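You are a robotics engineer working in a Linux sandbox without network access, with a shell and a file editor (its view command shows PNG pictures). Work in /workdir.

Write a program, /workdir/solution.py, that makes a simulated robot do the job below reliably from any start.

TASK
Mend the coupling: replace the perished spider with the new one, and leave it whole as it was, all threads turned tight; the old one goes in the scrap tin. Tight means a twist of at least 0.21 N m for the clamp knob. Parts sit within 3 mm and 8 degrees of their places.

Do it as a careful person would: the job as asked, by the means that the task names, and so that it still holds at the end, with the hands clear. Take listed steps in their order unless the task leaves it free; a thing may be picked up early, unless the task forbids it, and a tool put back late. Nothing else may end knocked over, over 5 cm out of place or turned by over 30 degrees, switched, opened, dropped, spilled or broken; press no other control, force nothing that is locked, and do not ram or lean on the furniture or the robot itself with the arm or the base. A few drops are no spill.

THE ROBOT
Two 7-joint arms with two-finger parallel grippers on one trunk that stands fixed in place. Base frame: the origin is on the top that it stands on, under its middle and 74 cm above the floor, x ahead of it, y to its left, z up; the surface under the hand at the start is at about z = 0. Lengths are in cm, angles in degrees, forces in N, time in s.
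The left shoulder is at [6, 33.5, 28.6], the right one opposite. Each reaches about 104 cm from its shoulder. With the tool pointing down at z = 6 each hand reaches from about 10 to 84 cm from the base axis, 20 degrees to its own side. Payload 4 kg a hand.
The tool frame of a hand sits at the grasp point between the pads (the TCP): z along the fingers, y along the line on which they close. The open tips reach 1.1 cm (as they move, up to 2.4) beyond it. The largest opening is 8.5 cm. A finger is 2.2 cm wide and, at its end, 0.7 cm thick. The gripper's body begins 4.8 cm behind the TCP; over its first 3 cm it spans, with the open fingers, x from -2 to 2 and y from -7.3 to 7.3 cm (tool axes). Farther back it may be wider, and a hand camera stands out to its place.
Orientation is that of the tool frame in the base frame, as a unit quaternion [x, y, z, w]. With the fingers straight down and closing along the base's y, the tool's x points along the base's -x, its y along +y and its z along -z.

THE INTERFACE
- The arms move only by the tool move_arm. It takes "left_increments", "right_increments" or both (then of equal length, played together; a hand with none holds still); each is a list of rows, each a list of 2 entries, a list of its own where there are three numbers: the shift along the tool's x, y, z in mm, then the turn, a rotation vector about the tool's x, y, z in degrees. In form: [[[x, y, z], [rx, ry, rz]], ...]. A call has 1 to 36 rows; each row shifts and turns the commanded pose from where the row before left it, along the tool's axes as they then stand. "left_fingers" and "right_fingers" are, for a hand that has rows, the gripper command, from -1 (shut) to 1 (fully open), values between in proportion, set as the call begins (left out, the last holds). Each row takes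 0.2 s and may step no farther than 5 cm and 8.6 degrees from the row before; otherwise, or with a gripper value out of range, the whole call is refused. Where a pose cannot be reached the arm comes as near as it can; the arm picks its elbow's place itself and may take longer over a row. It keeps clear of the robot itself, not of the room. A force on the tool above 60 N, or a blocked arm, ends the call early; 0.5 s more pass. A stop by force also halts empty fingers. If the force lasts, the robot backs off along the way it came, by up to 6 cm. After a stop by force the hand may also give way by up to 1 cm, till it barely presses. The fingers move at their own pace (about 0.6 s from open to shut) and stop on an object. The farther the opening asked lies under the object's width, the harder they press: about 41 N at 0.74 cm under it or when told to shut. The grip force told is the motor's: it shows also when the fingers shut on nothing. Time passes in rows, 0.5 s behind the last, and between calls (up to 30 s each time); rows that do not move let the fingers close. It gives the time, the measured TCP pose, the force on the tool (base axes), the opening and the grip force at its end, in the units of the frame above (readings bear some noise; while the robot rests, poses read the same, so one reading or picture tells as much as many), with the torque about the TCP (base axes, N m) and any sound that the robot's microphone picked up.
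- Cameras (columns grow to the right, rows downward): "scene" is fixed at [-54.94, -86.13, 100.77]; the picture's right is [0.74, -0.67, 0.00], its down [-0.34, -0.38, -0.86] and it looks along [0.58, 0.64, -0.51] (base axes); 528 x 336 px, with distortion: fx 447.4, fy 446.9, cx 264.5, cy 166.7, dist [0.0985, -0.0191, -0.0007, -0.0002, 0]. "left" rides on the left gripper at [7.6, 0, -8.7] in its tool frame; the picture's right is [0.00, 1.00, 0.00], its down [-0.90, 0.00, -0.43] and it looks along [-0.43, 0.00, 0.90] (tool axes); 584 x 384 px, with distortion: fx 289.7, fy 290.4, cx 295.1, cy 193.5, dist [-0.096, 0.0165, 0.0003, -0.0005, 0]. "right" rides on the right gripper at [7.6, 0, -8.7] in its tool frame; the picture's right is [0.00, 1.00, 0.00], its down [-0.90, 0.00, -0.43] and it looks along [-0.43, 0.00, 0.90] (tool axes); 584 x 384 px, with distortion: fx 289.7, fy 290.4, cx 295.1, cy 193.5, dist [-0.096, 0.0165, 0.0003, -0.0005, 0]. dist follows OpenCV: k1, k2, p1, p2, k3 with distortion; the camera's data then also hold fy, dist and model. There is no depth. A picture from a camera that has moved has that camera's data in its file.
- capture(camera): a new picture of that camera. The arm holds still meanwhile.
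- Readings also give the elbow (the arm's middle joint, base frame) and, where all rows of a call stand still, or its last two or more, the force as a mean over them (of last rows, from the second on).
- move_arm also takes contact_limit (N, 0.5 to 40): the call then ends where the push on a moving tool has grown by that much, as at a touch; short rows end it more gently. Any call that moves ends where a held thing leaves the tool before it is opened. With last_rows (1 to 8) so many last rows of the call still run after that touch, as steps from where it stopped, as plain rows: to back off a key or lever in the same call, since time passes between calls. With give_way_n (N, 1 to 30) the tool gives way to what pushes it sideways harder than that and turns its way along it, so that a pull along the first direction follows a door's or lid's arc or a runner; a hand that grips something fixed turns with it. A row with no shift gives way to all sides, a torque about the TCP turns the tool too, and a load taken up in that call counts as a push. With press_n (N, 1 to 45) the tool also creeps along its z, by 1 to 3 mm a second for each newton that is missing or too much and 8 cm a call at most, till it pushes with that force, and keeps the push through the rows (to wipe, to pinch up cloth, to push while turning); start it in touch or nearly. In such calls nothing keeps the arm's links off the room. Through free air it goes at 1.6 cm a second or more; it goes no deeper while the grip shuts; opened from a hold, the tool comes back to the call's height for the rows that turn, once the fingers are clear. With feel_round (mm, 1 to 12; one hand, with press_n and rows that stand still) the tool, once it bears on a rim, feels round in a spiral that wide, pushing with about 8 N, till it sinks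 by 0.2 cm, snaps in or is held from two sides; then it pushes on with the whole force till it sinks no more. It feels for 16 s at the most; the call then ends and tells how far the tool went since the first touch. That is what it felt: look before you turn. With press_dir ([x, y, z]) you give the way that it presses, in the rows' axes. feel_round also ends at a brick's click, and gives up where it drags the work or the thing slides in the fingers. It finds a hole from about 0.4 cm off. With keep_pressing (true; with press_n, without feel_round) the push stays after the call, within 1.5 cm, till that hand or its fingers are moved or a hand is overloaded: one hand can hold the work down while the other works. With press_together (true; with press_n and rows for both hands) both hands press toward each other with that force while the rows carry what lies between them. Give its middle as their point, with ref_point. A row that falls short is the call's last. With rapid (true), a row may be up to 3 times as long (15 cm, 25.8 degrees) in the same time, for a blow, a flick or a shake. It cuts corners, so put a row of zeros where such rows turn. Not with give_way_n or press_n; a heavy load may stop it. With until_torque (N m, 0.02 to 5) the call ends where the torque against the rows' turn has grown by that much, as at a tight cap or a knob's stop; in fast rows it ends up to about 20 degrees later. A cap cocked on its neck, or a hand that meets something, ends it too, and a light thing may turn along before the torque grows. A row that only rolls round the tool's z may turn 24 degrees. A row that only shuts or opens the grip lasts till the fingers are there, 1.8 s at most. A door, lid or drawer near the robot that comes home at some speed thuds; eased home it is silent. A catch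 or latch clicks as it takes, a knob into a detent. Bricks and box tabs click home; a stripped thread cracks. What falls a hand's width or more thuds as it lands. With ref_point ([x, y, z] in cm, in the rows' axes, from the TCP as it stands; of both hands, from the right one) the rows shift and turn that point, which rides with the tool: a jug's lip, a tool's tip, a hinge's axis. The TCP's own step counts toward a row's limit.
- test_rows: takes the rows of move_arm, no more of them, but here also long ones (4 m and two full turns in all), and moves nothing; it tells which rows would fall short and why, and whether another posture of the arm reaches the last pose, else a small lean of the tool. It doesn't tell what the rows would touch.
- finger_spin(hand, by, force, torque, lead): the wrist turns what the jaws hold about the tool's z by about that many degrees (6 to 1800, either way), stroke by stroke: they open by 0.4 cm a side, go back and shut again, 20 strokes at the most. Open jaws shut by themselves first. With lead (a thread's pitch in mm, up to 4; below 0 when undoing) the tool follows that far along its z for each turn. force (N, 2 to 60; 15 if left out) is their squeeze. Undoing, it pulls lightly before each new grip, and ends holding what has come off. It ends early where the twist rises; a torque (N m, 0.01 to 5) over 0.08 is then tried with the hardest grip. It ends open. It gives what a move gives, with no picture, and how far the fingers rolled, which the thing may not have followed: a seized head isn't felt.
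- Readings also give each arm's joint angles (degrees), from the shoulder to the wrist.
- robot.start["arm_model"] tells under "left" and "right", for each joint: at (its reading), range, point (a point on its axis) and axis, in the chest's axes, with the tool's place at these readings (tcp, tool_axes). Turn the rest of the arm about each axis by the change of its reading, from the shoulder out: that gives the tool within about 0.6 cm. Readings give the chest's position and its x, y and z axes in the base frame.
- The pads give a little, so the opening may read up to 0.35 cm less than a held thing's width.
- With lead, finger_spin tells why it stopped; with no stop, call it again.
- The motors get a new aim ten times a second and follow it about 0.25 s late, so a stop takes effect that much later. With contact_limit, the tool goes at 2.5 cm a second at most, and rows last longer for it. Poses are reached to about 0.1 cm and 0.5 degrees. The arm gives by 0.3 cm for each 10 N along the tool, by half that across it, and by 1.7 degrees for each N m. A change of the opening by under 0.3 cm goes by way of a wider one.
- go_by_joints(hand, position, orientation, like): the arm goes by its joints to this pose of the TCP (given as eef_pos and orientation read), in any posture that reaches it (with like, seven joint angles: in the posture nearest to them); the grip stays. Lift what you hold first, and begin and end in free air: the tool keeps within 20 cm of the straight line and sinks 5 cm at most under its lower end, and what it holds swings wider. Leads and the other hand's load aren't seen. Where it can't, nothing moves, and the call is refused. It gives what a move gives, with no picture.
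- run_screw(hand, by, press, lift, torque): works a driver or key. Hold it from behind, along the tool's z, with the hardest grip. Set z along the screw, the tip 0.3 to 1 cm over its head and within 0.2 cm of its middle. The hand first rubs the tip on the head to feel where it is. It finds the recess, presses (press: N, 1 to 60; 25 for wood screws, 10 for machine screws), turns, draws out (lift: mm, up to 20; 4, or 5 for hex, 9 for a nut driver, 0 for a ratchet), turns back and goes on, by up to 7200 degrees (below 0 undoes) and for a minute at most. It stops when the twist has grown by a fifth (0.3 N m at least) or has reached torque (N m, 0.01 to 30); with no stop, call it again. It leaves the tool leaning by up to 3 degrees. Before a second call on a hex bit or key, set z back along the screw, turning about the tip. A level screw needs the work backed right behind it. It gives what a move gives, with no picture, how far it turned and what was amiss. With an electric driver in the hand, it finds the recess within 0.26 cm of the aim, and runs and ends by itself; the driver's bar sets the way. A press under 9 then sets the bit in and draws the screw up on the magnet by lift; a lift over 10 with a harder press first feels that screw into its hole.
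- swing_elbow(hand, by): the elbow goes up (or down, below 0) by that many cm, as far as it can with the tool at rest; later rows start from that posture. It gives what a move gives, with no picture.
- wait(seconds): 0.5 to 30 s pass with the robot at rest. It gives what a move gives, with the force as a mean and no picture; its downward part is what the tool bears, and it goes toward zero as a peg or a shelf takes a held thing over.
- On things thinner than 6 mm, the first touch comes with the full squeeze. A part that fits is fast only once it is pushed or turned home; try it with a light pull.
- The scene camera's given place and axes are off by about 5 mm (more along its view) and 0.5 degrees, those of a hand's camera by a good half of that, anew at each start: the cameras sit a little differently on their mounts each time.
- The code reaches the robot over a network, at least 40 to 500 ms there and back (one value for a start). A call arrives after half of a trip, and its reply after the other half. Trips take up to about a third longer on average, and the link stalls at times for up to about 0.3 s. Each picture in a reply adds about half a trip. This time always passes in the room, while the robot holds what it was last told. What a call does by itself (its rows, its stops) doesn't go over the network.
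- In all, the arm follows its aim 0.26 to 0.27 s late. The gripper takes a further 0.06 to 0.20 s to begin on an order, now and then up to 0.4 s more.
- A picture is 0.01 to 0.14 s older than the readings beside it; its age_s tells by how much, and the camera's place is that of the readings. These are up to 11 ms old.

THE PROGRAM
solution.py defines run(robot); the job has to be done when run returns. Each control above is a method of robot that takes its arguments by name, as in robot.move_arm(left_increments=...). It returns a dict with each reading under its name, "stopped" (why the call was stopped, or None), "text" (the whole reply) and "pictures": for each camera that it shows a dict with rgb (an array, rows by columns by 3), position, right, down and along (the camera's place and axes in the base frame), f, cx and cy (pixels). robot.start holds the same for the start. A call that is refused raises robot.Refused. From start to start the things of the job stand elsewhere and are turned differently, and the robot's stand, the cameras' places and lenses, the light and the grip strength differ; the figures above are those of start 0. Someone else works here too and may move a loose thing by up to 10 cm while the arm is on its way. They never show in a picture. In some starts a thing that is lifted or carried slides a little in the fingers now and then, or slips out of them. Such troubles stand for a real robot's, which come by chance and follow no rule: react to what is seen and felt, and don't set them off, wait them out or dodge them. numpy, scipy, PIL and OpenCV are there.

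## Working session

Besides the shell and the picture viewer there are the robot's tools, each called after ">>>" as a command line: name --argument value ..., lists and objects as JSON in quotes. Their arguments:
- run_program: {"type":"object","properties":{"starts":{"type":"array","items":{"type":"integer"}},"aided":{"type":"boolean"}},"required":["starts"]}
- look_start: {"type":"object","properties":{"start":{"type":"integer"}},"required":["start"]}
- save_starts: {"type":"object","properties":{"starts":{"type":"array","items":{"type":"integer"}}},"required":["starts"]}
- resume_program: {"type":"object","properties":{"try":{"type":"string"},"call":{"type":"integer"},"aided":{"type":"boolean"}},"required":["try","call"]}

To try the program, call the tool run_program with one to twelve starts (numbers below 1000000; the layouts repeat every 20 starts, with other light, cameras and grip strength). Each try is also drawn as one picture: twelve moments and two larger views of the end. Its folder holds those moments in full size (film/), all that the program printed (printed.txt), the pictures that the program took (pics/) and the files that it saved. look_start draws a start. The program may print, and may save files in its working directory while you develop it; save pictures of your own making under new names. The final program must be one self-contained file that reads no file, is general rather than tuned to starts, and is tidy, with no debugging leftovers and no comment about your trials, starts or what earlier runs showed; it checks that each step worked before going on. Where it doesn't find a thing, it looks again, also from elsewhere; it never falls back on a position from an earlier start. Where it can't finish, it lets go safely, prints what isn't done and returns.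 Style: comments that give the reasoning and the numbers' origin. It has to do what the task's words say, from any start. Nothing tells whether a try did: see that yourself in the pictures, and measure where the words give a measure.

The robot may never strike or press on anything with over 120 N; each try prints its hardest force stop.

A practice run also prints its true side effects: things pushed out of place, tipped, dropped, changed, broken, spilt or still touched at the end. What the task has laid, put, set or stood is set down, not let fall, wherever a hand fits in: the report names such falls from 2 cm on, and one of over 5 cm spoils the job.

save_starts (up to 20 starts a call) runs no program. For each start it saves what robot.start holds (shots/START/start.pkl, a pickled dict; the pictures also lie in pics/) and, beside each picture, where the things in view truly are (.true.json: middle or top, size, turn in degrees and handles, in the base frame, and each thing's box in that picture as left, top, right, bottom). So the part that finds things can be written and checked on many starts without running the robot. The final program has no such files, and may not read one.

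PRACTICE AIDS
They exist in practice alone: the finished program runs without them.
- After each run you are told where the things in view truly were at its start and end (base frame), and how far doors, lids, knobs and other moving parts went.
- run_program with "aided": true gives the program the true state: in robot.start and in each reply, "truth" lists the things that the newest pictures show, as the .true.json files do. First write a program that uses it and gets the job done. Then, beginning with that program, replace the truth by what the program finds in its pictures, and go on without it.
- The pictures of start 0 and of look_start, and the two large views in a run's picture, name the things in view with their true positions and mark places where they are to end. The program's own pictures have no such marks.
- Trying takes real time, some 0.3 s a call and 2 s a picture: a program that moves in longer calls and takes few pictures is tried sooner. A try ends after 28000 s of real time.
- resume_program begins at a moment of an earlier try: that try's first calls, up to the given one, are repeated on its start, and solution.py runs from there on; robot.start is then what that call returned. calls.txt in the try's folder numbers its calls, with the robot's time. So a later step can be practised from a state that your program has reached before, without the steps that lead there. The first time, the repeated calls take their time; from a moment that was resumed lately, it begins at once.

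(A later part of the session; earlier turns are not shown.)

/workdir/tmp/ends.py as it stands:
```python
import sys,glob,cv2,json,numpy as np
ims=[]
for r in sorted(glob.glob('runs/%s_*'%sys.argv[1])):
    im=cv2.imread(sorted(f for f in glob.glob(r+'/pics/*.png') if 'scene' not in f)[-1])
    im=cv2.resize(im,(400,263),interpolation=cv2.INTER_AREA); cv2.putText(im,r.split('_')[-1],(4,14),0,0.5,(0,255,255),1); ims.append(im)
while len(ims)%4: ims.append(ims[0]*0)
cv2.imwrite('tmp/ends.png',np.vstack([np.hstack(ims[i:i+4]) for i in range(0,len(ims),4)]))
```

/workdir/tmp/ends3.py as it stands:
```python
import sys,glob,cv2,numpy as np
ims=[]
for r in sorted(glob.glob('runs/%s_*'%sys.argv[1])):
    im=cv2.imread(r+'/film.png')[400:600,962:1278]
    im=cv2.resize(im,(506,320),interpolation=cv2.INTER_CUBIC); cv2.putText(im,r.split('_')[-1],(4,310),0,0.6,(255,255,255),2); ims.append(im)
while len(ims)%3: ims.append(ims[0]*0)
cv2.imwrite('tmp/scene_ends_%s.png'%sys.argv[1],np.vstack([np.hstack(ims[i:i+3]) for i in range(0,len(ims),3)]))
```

View /workdir/tmp/scene_ends_027.png

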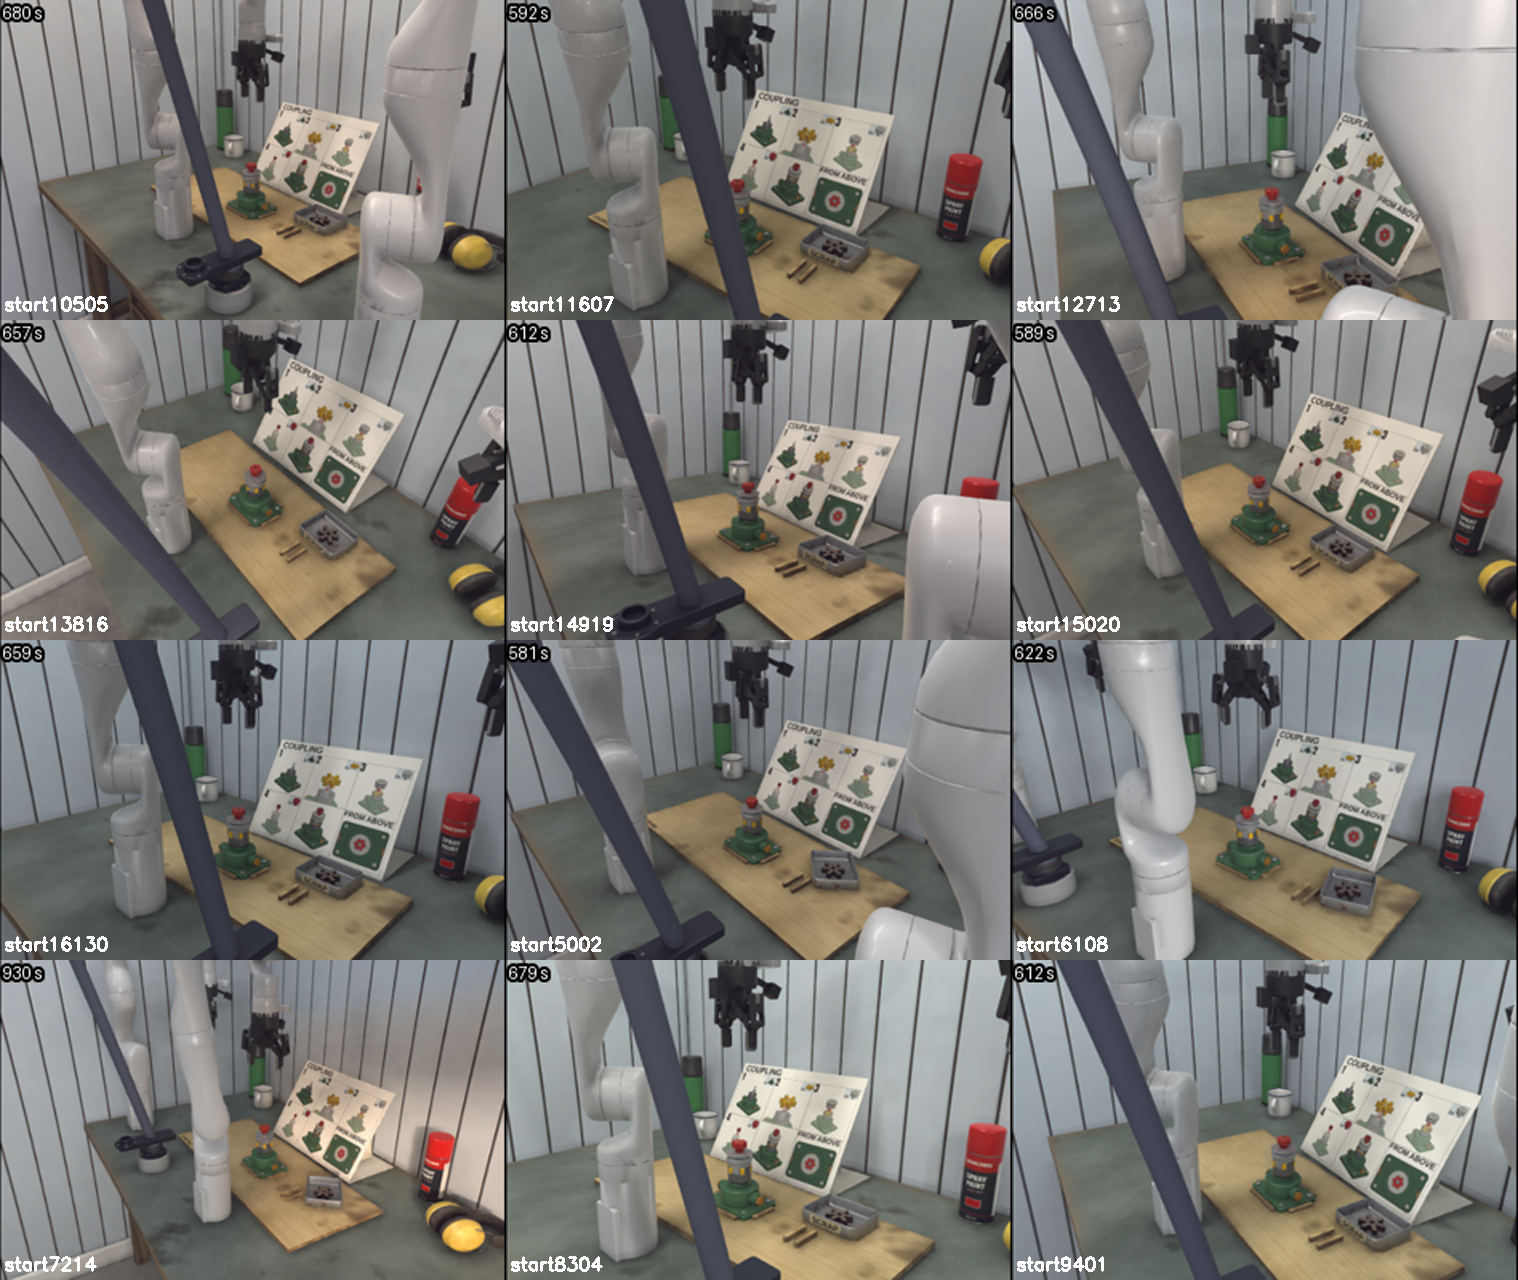

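>>> run_program --starts '[20003,21106,22209,23311,24412,25515,26617,27718]'

```text
start 20003: the program ran to its end; ended at 619 s after 333 calls; force stops 0; side effects: none; picture: runs/028_start20003/film.png
truly, at the start (base frame, cm): new spider middle [24.0, 6.1, 2.1], turned -30.0 degrees; pulley hub middle [29.5, 29.0, 11.3], turned -90.0 degrees; clamp knob middle [29.5, 29.0, 14.6], turned -90.0 degrees; perished spider middle [29.5, 29.0, 9.9], turned -90.0 degrees; cpl scrap top [38.0, 9.0, 1.8], turned -90.0 degrees; scrap tin middle [38.0, 9.0, 2.8], turned -90.0 degrees; lid middle [62.5, -8.0, 17.3], turned -90.0 degrees; oil pump middle [29.5, 29.0, 7.8], turned -90.0 degrees; spray can middle [62.5, -8.0, 8.9], turned -90.0 degrees; coupling board middle [29.5, 29.0, 1.3], turned -90.0 degrees; coupling leaflet middle [58.0, 34.8, 13.3], turned -90.0 degrees
truly, at the end (base frame, cm): new spider middle [29.5, 29.0, 9.9], turned 29.0 degrees; pulley hub middle [29.5, 29.1, 11.3], turned -91.0 degrees; clamp knob middle [29.5, 29.1, 14.6], turned -52.0 degrees; perished spider middle [38.1, 8.9, 2.5], turned -90.0 degrees; cpl scrap top [38.0, 9.0, 1.8], turned -90.0 degrees; oil pump middle [29.5, 29.1, 7.8], turned -90.0 degrees; coupling board middle [29.5, 29.0, 1.3], turned -90.0 degrees; lid middle [62.5, -8.0, 17.3], turned -90.0 degrees; ear defenders middle [56.5, -24.0, 4.1], turned -110.0 degrees; coupling leaflet middle [58.0, 34.8, 13.3], turned -90.0 degrees; scrap tin middle [38.0, 9.0, 2.8], turned -90.0 degrees; spray can middle [62.5, -8.0, 8.9], turned -90.0 degrees
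The knob is tightened to 0.47 N m.
The coupling is mended.

start 21106: the program ran to its end; ended at 557 s after 306 calls; force stops 0; side effects: none; picture: runs/028_start21106/film.png
truly, at the start (base frame, cm): new spider middle [21.9, 13.7, 2.1], turned -88.0 degrees; pulley hub middle [29.5, 29.0, 11.3], turned -90.0 degrees; clamp knob middle [29.5, 29.0, 14.6], turned -90.0 degrees; perished spider middle [29.5, 29.0, 9.9], turned -90.0 degrees; cpl scrap top [38.0, 9.0, 1.8], turned -90.0 degrees; lid middle [62.5, -8.0, 17.3], turned -90.0 degrees; scrap tin middle [38.0, 9.0, 2.8], turned -90.0 degrees; oil pump middle [29.5, 29.0, 7.8], turned -90.0 degrees; spray can middle [62.5, -8.0, 8.9], turned -90.0 degrees; coupling leaflet middle [57.1, 23.8, 13.3], turned -88.0 degrees; coupling board middle [29.5, 29.0, 1.3], turned -90.0 degrees
truly, at the end (base frame, cm): new spider middle [29.5, 29.0, 9.9], turned -91.0 degrees; pulley hub middle [29.5, 28.9, 11.3], turned -91.0 degrees; clamp knob middle [29.5, 29.0, 14.6], turned -51.0 degrees; perished spider middle [37.9, 9.0, 2.5], turned -90.0 degrees; cpl scrap top [38.0, 9.0, 1.8], turned -90.0 degrees; oil pump middle [29.5, 29.0, 7.8], turned -90.0 degrees; coupling board middle [29.5, 29.0, 1.3], turned -90.0 degrees; lid middle [62.5, -8.0, 17.3], turned -90.0 degrees; ear defenders middle [56.5, -24.0, 4.1], turned -110.0 degrees; coupling leaflet middle [57.1, 23.8, 13.3], turned -88.0 degrees; scrap tin middle [38.0, 9.0, 2.8], turned -90.0 degrees; spray can middle [62.5, -8.0, 8.9], turned -90.0 degrees
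The knob is tightened to 0.40 N m.
The coupling is mended.

start 22209: the program ran to its end; ended at 565 s after 303 calls; force stops 0; side effects: none; picture: runs/028_start22209/film.png
truly, at the start (base frame, cm): new spider middle [21.6, 8.2, 2.1], turned 4.0 degrees; pulley hub middle [29.5, 29.0, 11.3], turned -90.0 degrees; clamp knob middle [29.5, 29.0, 14.6], turned -90.0 degrees; perished spider middle [29.5, 29.0, 9.9], turned -90.0 degrees; cpl scrap top [38.0, 9.0, 1.8], turned -90.0 degrees; lid middle [62.5, -8.0, 17.3], turned -90.0 degrees; scrap tin middle [38.0, 9.0, 2.8], turned -90.0 degrees; spray can middle [62.5, -8.0, 8.9], turned -90.0 degrees; oil pump middle [29.5, 29.0, 7.8], turned -90.0 degrees; coupling leaflet middle [58.7, 35.2, 13.3], turned -90.0 degrees; coupling board middle [29.5, 29.0, 1.3], turned -90.0 degrees
truly, at the end (base frame, cm): new spider middle [29.5, 28.9, 9.9], turned -30.0 degrees; pulley hub middle [29.5, 29.0, 11.3], turned -90.0 degrees; clamp knob middle [29.5, 29.0, 14.6], turned -50.0 degrees; perished spider middle [37.7, 8.9, 2.5], turned -91.0 degrees; cpl scrap top [38.0, 9.0, 1.8], turned -90.0 degrees; oil pump middle [29.5, 29.0, 7.8], turned -90.0 degrees; coupling board middle [29.5, 29.0, 1.3], turned -90.0 degrees; lid middle [62.5, -8.0, 17.3], turned -90.0 degrees; ear defenders middle [56.5, -24.0, 4.1], turned -110.0 degrees; scrap tin middle [38.0, 9.0, 2.8], turned -90.0 degrees; coupling leaflet middle [58.7, 35.2, 13.3], turned -90.0 degrees; spray can middle [62.5, -8.0, 8.9], turned -90.0 degrees
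The knob is tightened to 0.39 N m.
The coupling is mended.

start 23311: the program ran to its end; ended at 700 s after 320 calls; force stops 0; side effects: none; picture: runs/028_start23311/film.png
truly, at the start (base frame, cm): new spider middle [24.8, 3.0, 2.1], turned 131.0 degrees; pulley hub middle [29.5, 29.0, 11.3], turned -90.0 degrees; clamp knob middle [29.5, 29.0, 14.6], turned -90.0 degrees; perished spider middle [29.5, 29.0, 9.9], turned -90.0 degrees; cpl scrap top [38.0, 9.0, 1.8], turned -90.0 degrees; lid middle [62.5, -8.0, 17.3], turned -90.0 degrees; coupling leaflet middle [56.6, 33.6, 13.3], turned -91.0 degrees; spray can middle [62.5, -8.0, 8.9], turned -90.0 degrees; scrap tin middle [38.0, 9.0, 2.8], turned -90.0 degrees; oil pump middle [29.5, 29.0, 7.8], turned -90.0 degrees; coupling board middle [29.5, 29.0, 1.3], turned -90.0 degrees; ear defenders middle [56.5, -24.0, 4.1], turned -110.0 degrees
truly, at the end (base frame, cm): new spider middle [29.5, 29.0, 9.9], turned 149.0 degrees; pulley hub middle [29.4, 29.0, 11.3], turned -91.0 degrees; clamp knob middle [29.5, 29.0, 14.6], turned -48.0 degrees; perished spider middle [37.8, 9.0, 2.5], turned -90.0 degrees; cpl scrap top [38.0, 9.0, 1.8], turned -90.0 degrees; oil pump middle [29.5, 29.0, 7.8], turned -90.0 degrees; coupling board middle [29.5, 29.0, 1.3], turned -90.0 degrees; lid middle [62.5, -8.0, 17.3], turned -90.0 degrees; ear defenders middle [56.5, -24.0, 4.1], turned -110.0 degrees; coupling leaflet middle [56.6, 33.6, 13.3], turned -91.0 degrees; scrap tin middle [38.0, 9.0, 2.8], turned -90.0 degrees; spray can middle [62.5, -8.0, 8.9], turned -90.0 degrees
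The knob is tightened to 0.40 N m.
The coupling is mended.

start 24412: the program ran to its end; ended at 621 s after 289 calls; force stops 0; side effects: none; picture: runs/028_start24412/film.png
truly, at the start (base frame, cm): new spider middle [26.5, 17.5, 2.1], turned -63.0 degrees; pulley hub middle [29.5, 29.0, 11.3], turned -90.0 degrees; clamp knob middle [29.5, 29.0, 14.6], turned -90.0 degrees; perished spider middle [29.5, 29.0, 9.9], turned -90.0 degrees; cpl scrap top [38.0, 9.0, 1.8], turned -90.0 degrees; lid middle [62.5, -8.0, 17.3], turned -90.0 degrees; scrap tin middle [38.0, 9.0, 2.8], turned -90.0 degrees; flask cup middle [61.5, 87.0, 23.2], turned -90.0 degrees; spray can middle [62.5, -8.0, 8.9], turned -90.0 degrees; oil pump middle [29.5, 29.0, 7.8], turned -90.0 degrees; coupling leaflet middle [57.2, 25.2, 13.3], turned -93.0 degrees; enamel mug middle [57.5, 76.0, 4.0], turned -140.0 degrees; coupling board middle [29.5, 29.0, 1.3], turned -90.0 degrees
truly, at the end (base frame, cm): new spider middle [29.5, 29.0, 9.9], turned -31.0 degrees; pulley hub middle [29.5, 28.9, 11.3], turned -91.0 degrees; clamp knob middle [29.5, 29.0, 14.6], turned -48.0 degrees; perished spider middle [37.9, 9.0, 2.5], turned -90.0 degrees; cpl scrap top [38.0, 9.0, 1.8], turned -90.0 degrees; oil pump middle [29.5, 29.0, 7.8], turned -90.0 degrees; coupling board middle [29.5, 29.0, 1.3], turned -90.0 degrees; lid middle [62.5, -8.0, 17.3], turned -90.0 degrees; ear defenders middle [56.5, -24.0, 4.1], turned -110.0 degrees; coupling leaflet middle [57.2, 25.2, 13.3], turned -93.0 degrees; scrap tin middle [38.0, 9.0, 2.8], turned -90.0 degrees; spray can middle [62.5, -8.0, 8.9], turned -90.0 degrees
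The knob is tightened to 0.38 N m.
The coupling is mended.

start 25515: the program ran to its end; ended at 583 s after 327 calls; force stops 0; side effects: none; picture: runs/028_start25515/film.png
truly, at the start (base frame, cm): new spider middle [21.5, 16.3, 2.1], turned 76.0 degrees; pulley hub middle [29.5, 29.0, 11.3], turned -90.0 degrees; clamp knob middle [29.5, 29.0, 14.6], turned -90.0 degrees; perished spider middle [29.5, 29.0, 9.9], turned -90.0 degrees; cpl scrap top [38.0, 9.0, 1.8], turned -90.0 degrees; lid middle [62.5, -8.0, 17.3], turned -90.0 degrees; scrap tin middle [38.0, 9.0, 2.8], turned -90.0 degrees; oil pump middle [29.5, 29.0, 7.8], turned -90.0 degrees; spray can middle [62.5, -8.0, 8.9], turned -90.0 degrees; coupling board middle [29.5, 29.0, 1.3], turned -90.0 degrees
truly, at the end (base frame, cm): new spider middle [29.5, 29.0, 9.9], turned 90.0 degrees; pulley hub middle [29.5, 29.0, 11.3], turned -90.0 degrees; clamp knob middle [29.5, 29.0, 14.6], turned -60.0 degrees; perished spider middle [37.8, 9.1, 2.5], turned -90.0 degrees; cpl scrap top [38.0, 9.0, 1.8], turned -90.0 degrees; oil pump middle [29.5, 29.0, 7.8], turned -90.0 degrees; coupling board middle [29.5, 29.0, 1.3], turned -90.0 degrees; lid middle [62.5, -8.0, 17.3], turned -90.0 degrees; ear defenders middle [56.5, -24.0, 4.1], turned -110.0 degrees; coupling leaflet middle [57.8, 27.7, 13.3], turned -90.0 degrees; scrap tin middle [38.0, 9.0, 2.8], turned -90.0 degrees; spray can middle [62.5, -8.0, 8.9], turned -90.0 degrees
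Trying again: the clamp knob is not where it was expected.
The knob is tightened to 0.46 N m.
The coupling is mended.

start 26617: the program ran to its end; ended at 614 s after 305 calls; force stops 0; side effects: none; picture: runs/028_start26617/film.png
truly, at the start (base frame, cm): new spider middle [22.8, 15.4, 2.1], turned 162.0 degrees; pulley hub middle [29.5, 29.0, 11.3], turned -90.0 degrees; clamp knob middle [29.5, 29.0, 14.6], turned -90.0 degrees; perished spider middle [29.5, 29.0, 9.9], turned -90.0 degrees; cpl scrap top [38.0, 9.0, 1.8], turned -90.0 degrees; scrap tin middle [38.0, 9.0, 2.8], turned -90.0 degrees; lid middle [62.5, -8.0, 17.3], turned -90.0 degrees; spray can middle [62.5, -8.0, 8.9], turned -90.0 degrees; oil pump middle [29.5, 29.0, 7.8], turned -90.0 degrees; coupling leaflet middle [57.6, 27.7, 13.3], turned -89.0 degrees; coupling board middle [29.5, 29.0, 1.3], turned -90.0 degrees; ear defenders middle [56.5, -24.0, 4.1], turned -110.0 degrees
truly, at the end (base frame, cm): new spider middle [29.5, 29.0, 9.9], turned 150.0 degrees; pulley hub middle [29.5, 29.0, 11.3], turned -91.0 degrees; clamp knob middle [29.5, 29.0, 14.6], turned -53.0 degrees; perished spider middle [38.0, 9.0, 2.5], turned -90.0 degrees; cpl scrap top [38.0, 9.0, 1.8], turned -90.0 degrees; oil pump middle [29.5, 29.0, 7.8], turned -90.0 degrees; coupling board middle [29.5, 29.0, 1.3], turned -90.0 degrees; lid middle [62.5, -8.0, 17.3], turned -90.0 degrees; ear defenders middle [56.5, -24.0, 4.1], turned -110.0 degrees; coupling leaflet middle [57.6, 27.7, 13.3], turned -89.0 degrees; scrap tin middle [38.0, 9.0, 2.8], turned -90.0 degrees; spray can middle [62.5, -8.0, 8.9], turned -90.0 degrees
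The knob is tightened to 0.47 N m.
The coupling is mended.

start 27718: the program ran to its end; ended at 575 s after 319 calls; force stops 0; side effects: none; picture: runs/028_start27718/film.png
truly, at the start (base frame, cm): new spider middle [19.1, 20.7, 2.1], turned -24.0 degrees; pulley hub middle [29.5, 29.0, 11.3], turned -90.0 degrees; clamp knob middle [29.5, 29.0, 14.6], turned -90.0 degrees; perished spider middle [29.5, 29.0, 9.9], turned -90.0 degrees; cpl scrap top [38.0, 9.0, 1.8], turned -90.0 degrees; scrap tin middle [38.0, 9.0, 2.8], turned -90.0 degrees; lid middle [62.5, -8.0, 17.3], turned -90.0 degrees; spray can middle [62.5, -8.0, 8.9], turned -90.0 degrees; oil pump middle [29.5, 29.0, 7.8], turned -90.0 degrees; coupling leaflet middle [58.1, 26.9, 13.3], turned -92.0 degrees; coupling board middle [29.5, 29.0, 1.3], turned -90.0 degrees; ear defenders middle [56.5, -24.0, 4.1], turned -110.0 degrees
truly, at the end (base frame, cm): new spider middle [29.5, 28.9, 9.9], turned -30.0 degrees; pulley hub middle [29.5, 28.9, 11.3], turned -91.0 degrees; clamp knob middle [29.5, 29.0, 14.6], turned -45.0 degrees; perished spider middle [37.9, 9.2, 2.5], turned -151.0 degrees; cpl scrap top [38.0, 9.0, 1.8], turned -90.0 degrees; oil pump middle [29.5, 29.0, 7.8], turned -90.0 degrees; coupling board middle [29.5, 29.0, 1.3], turned -90.0 degrees; lid middle [62.5, -8.0, 17.3], turned -90.0 degrees; ear defenders middle [56.5, -24.0, 4.1], turned -110.0 degrees; coupling leaflet middle [58.1, 26.9, 13.3], turned -92.0 degrees; scrap tin middle [38.0, 9.0, 2.8], turned -90.0 degrees; spray can middle [62.5, -8.0, 8.9], turned -90.0 degrees
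Trying again: the new spider is not where it was expected.
The knob is tightened to 0.38 N m.
The coupling is mended.
```

```bash
cd /workdir && python3 tmp/ends.py 028 && python3 tmp/ends3.py 028 && md5sum solution.py && grep -nE "open\(|truth|imwrite|pickle|TODO|debug" solution.py
```

```text
e9e3b00bc0fb89d9dad0898e135531cc  solution.py
```

View /workdir/tmp/ends.png

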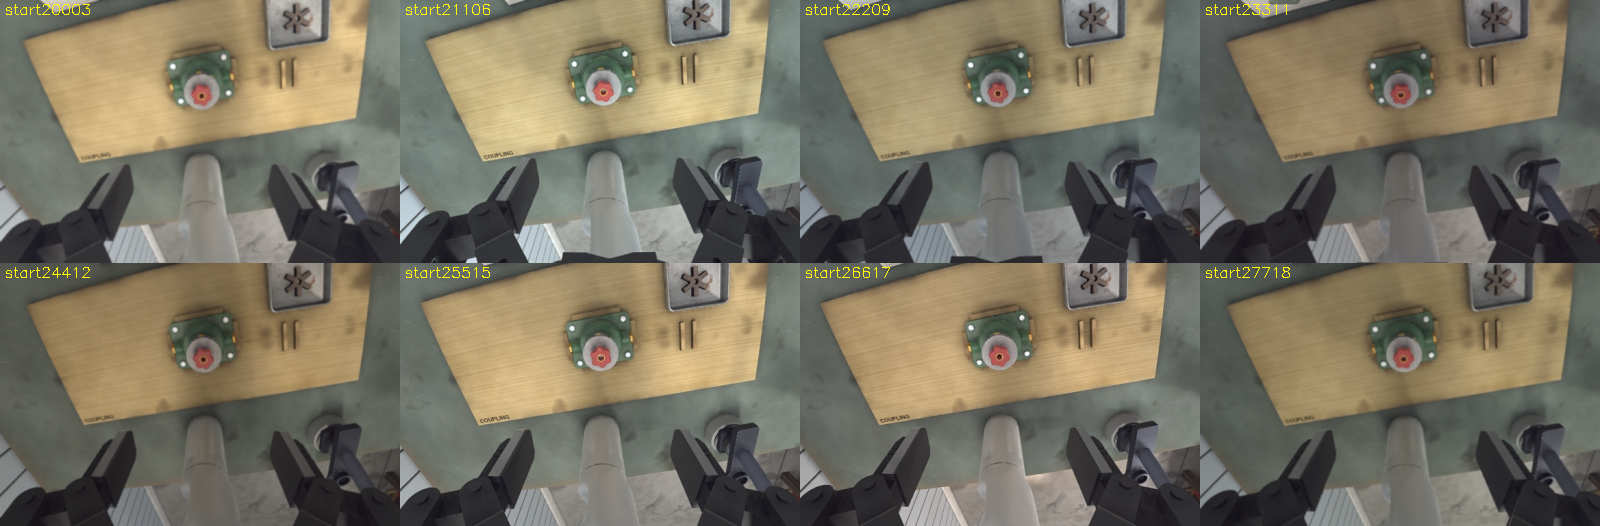

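View /workdir/tmp/scene_ends_028.png

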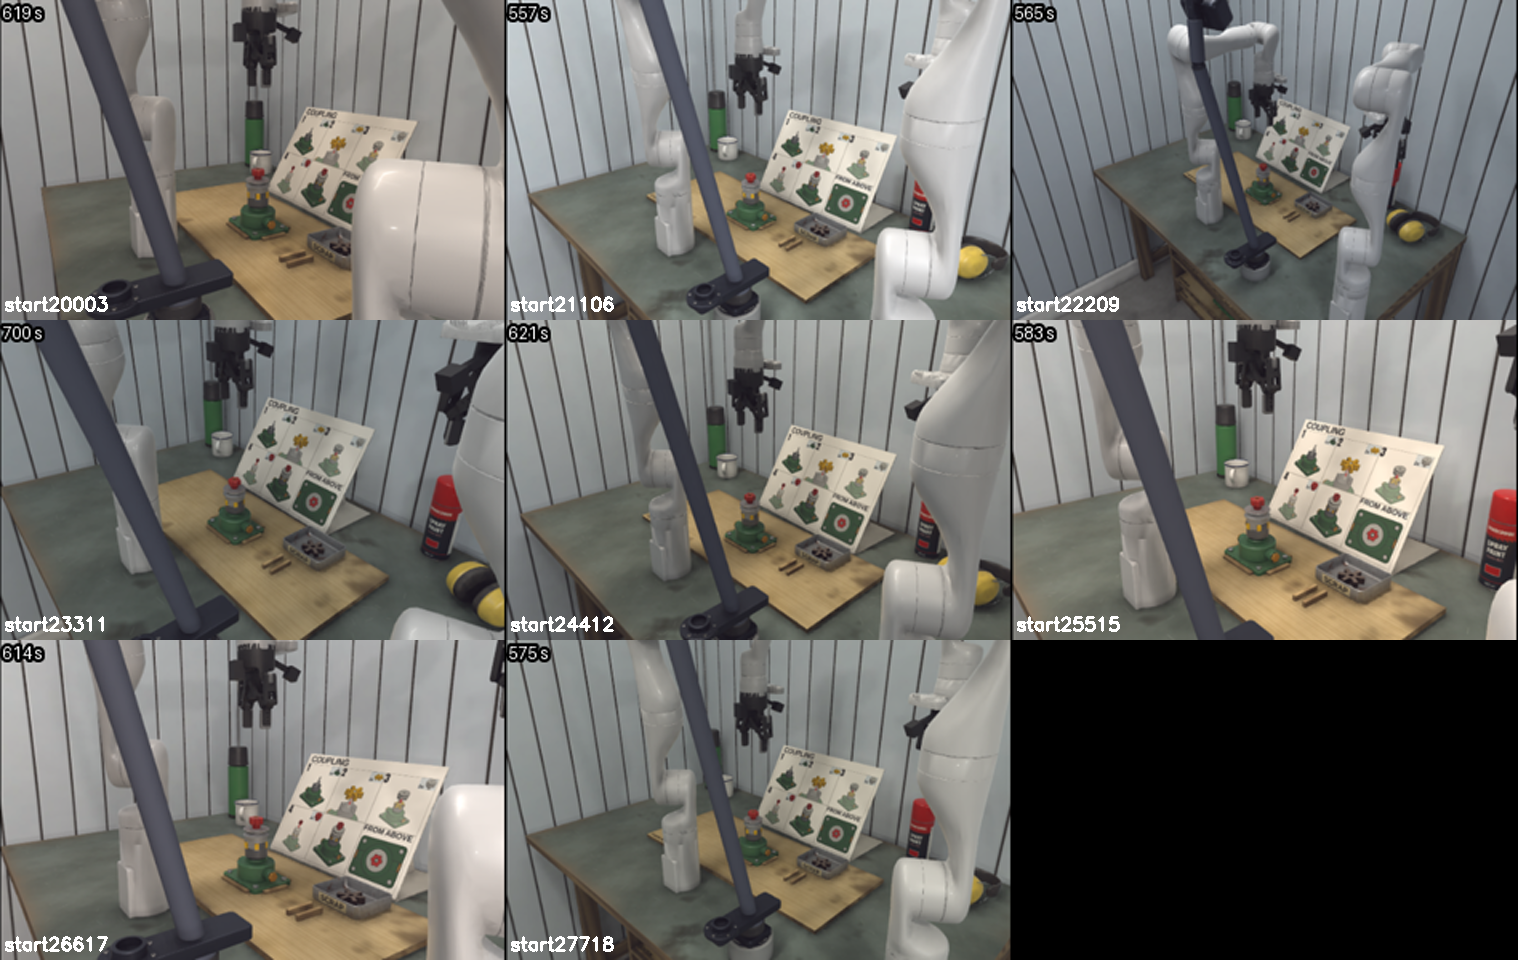

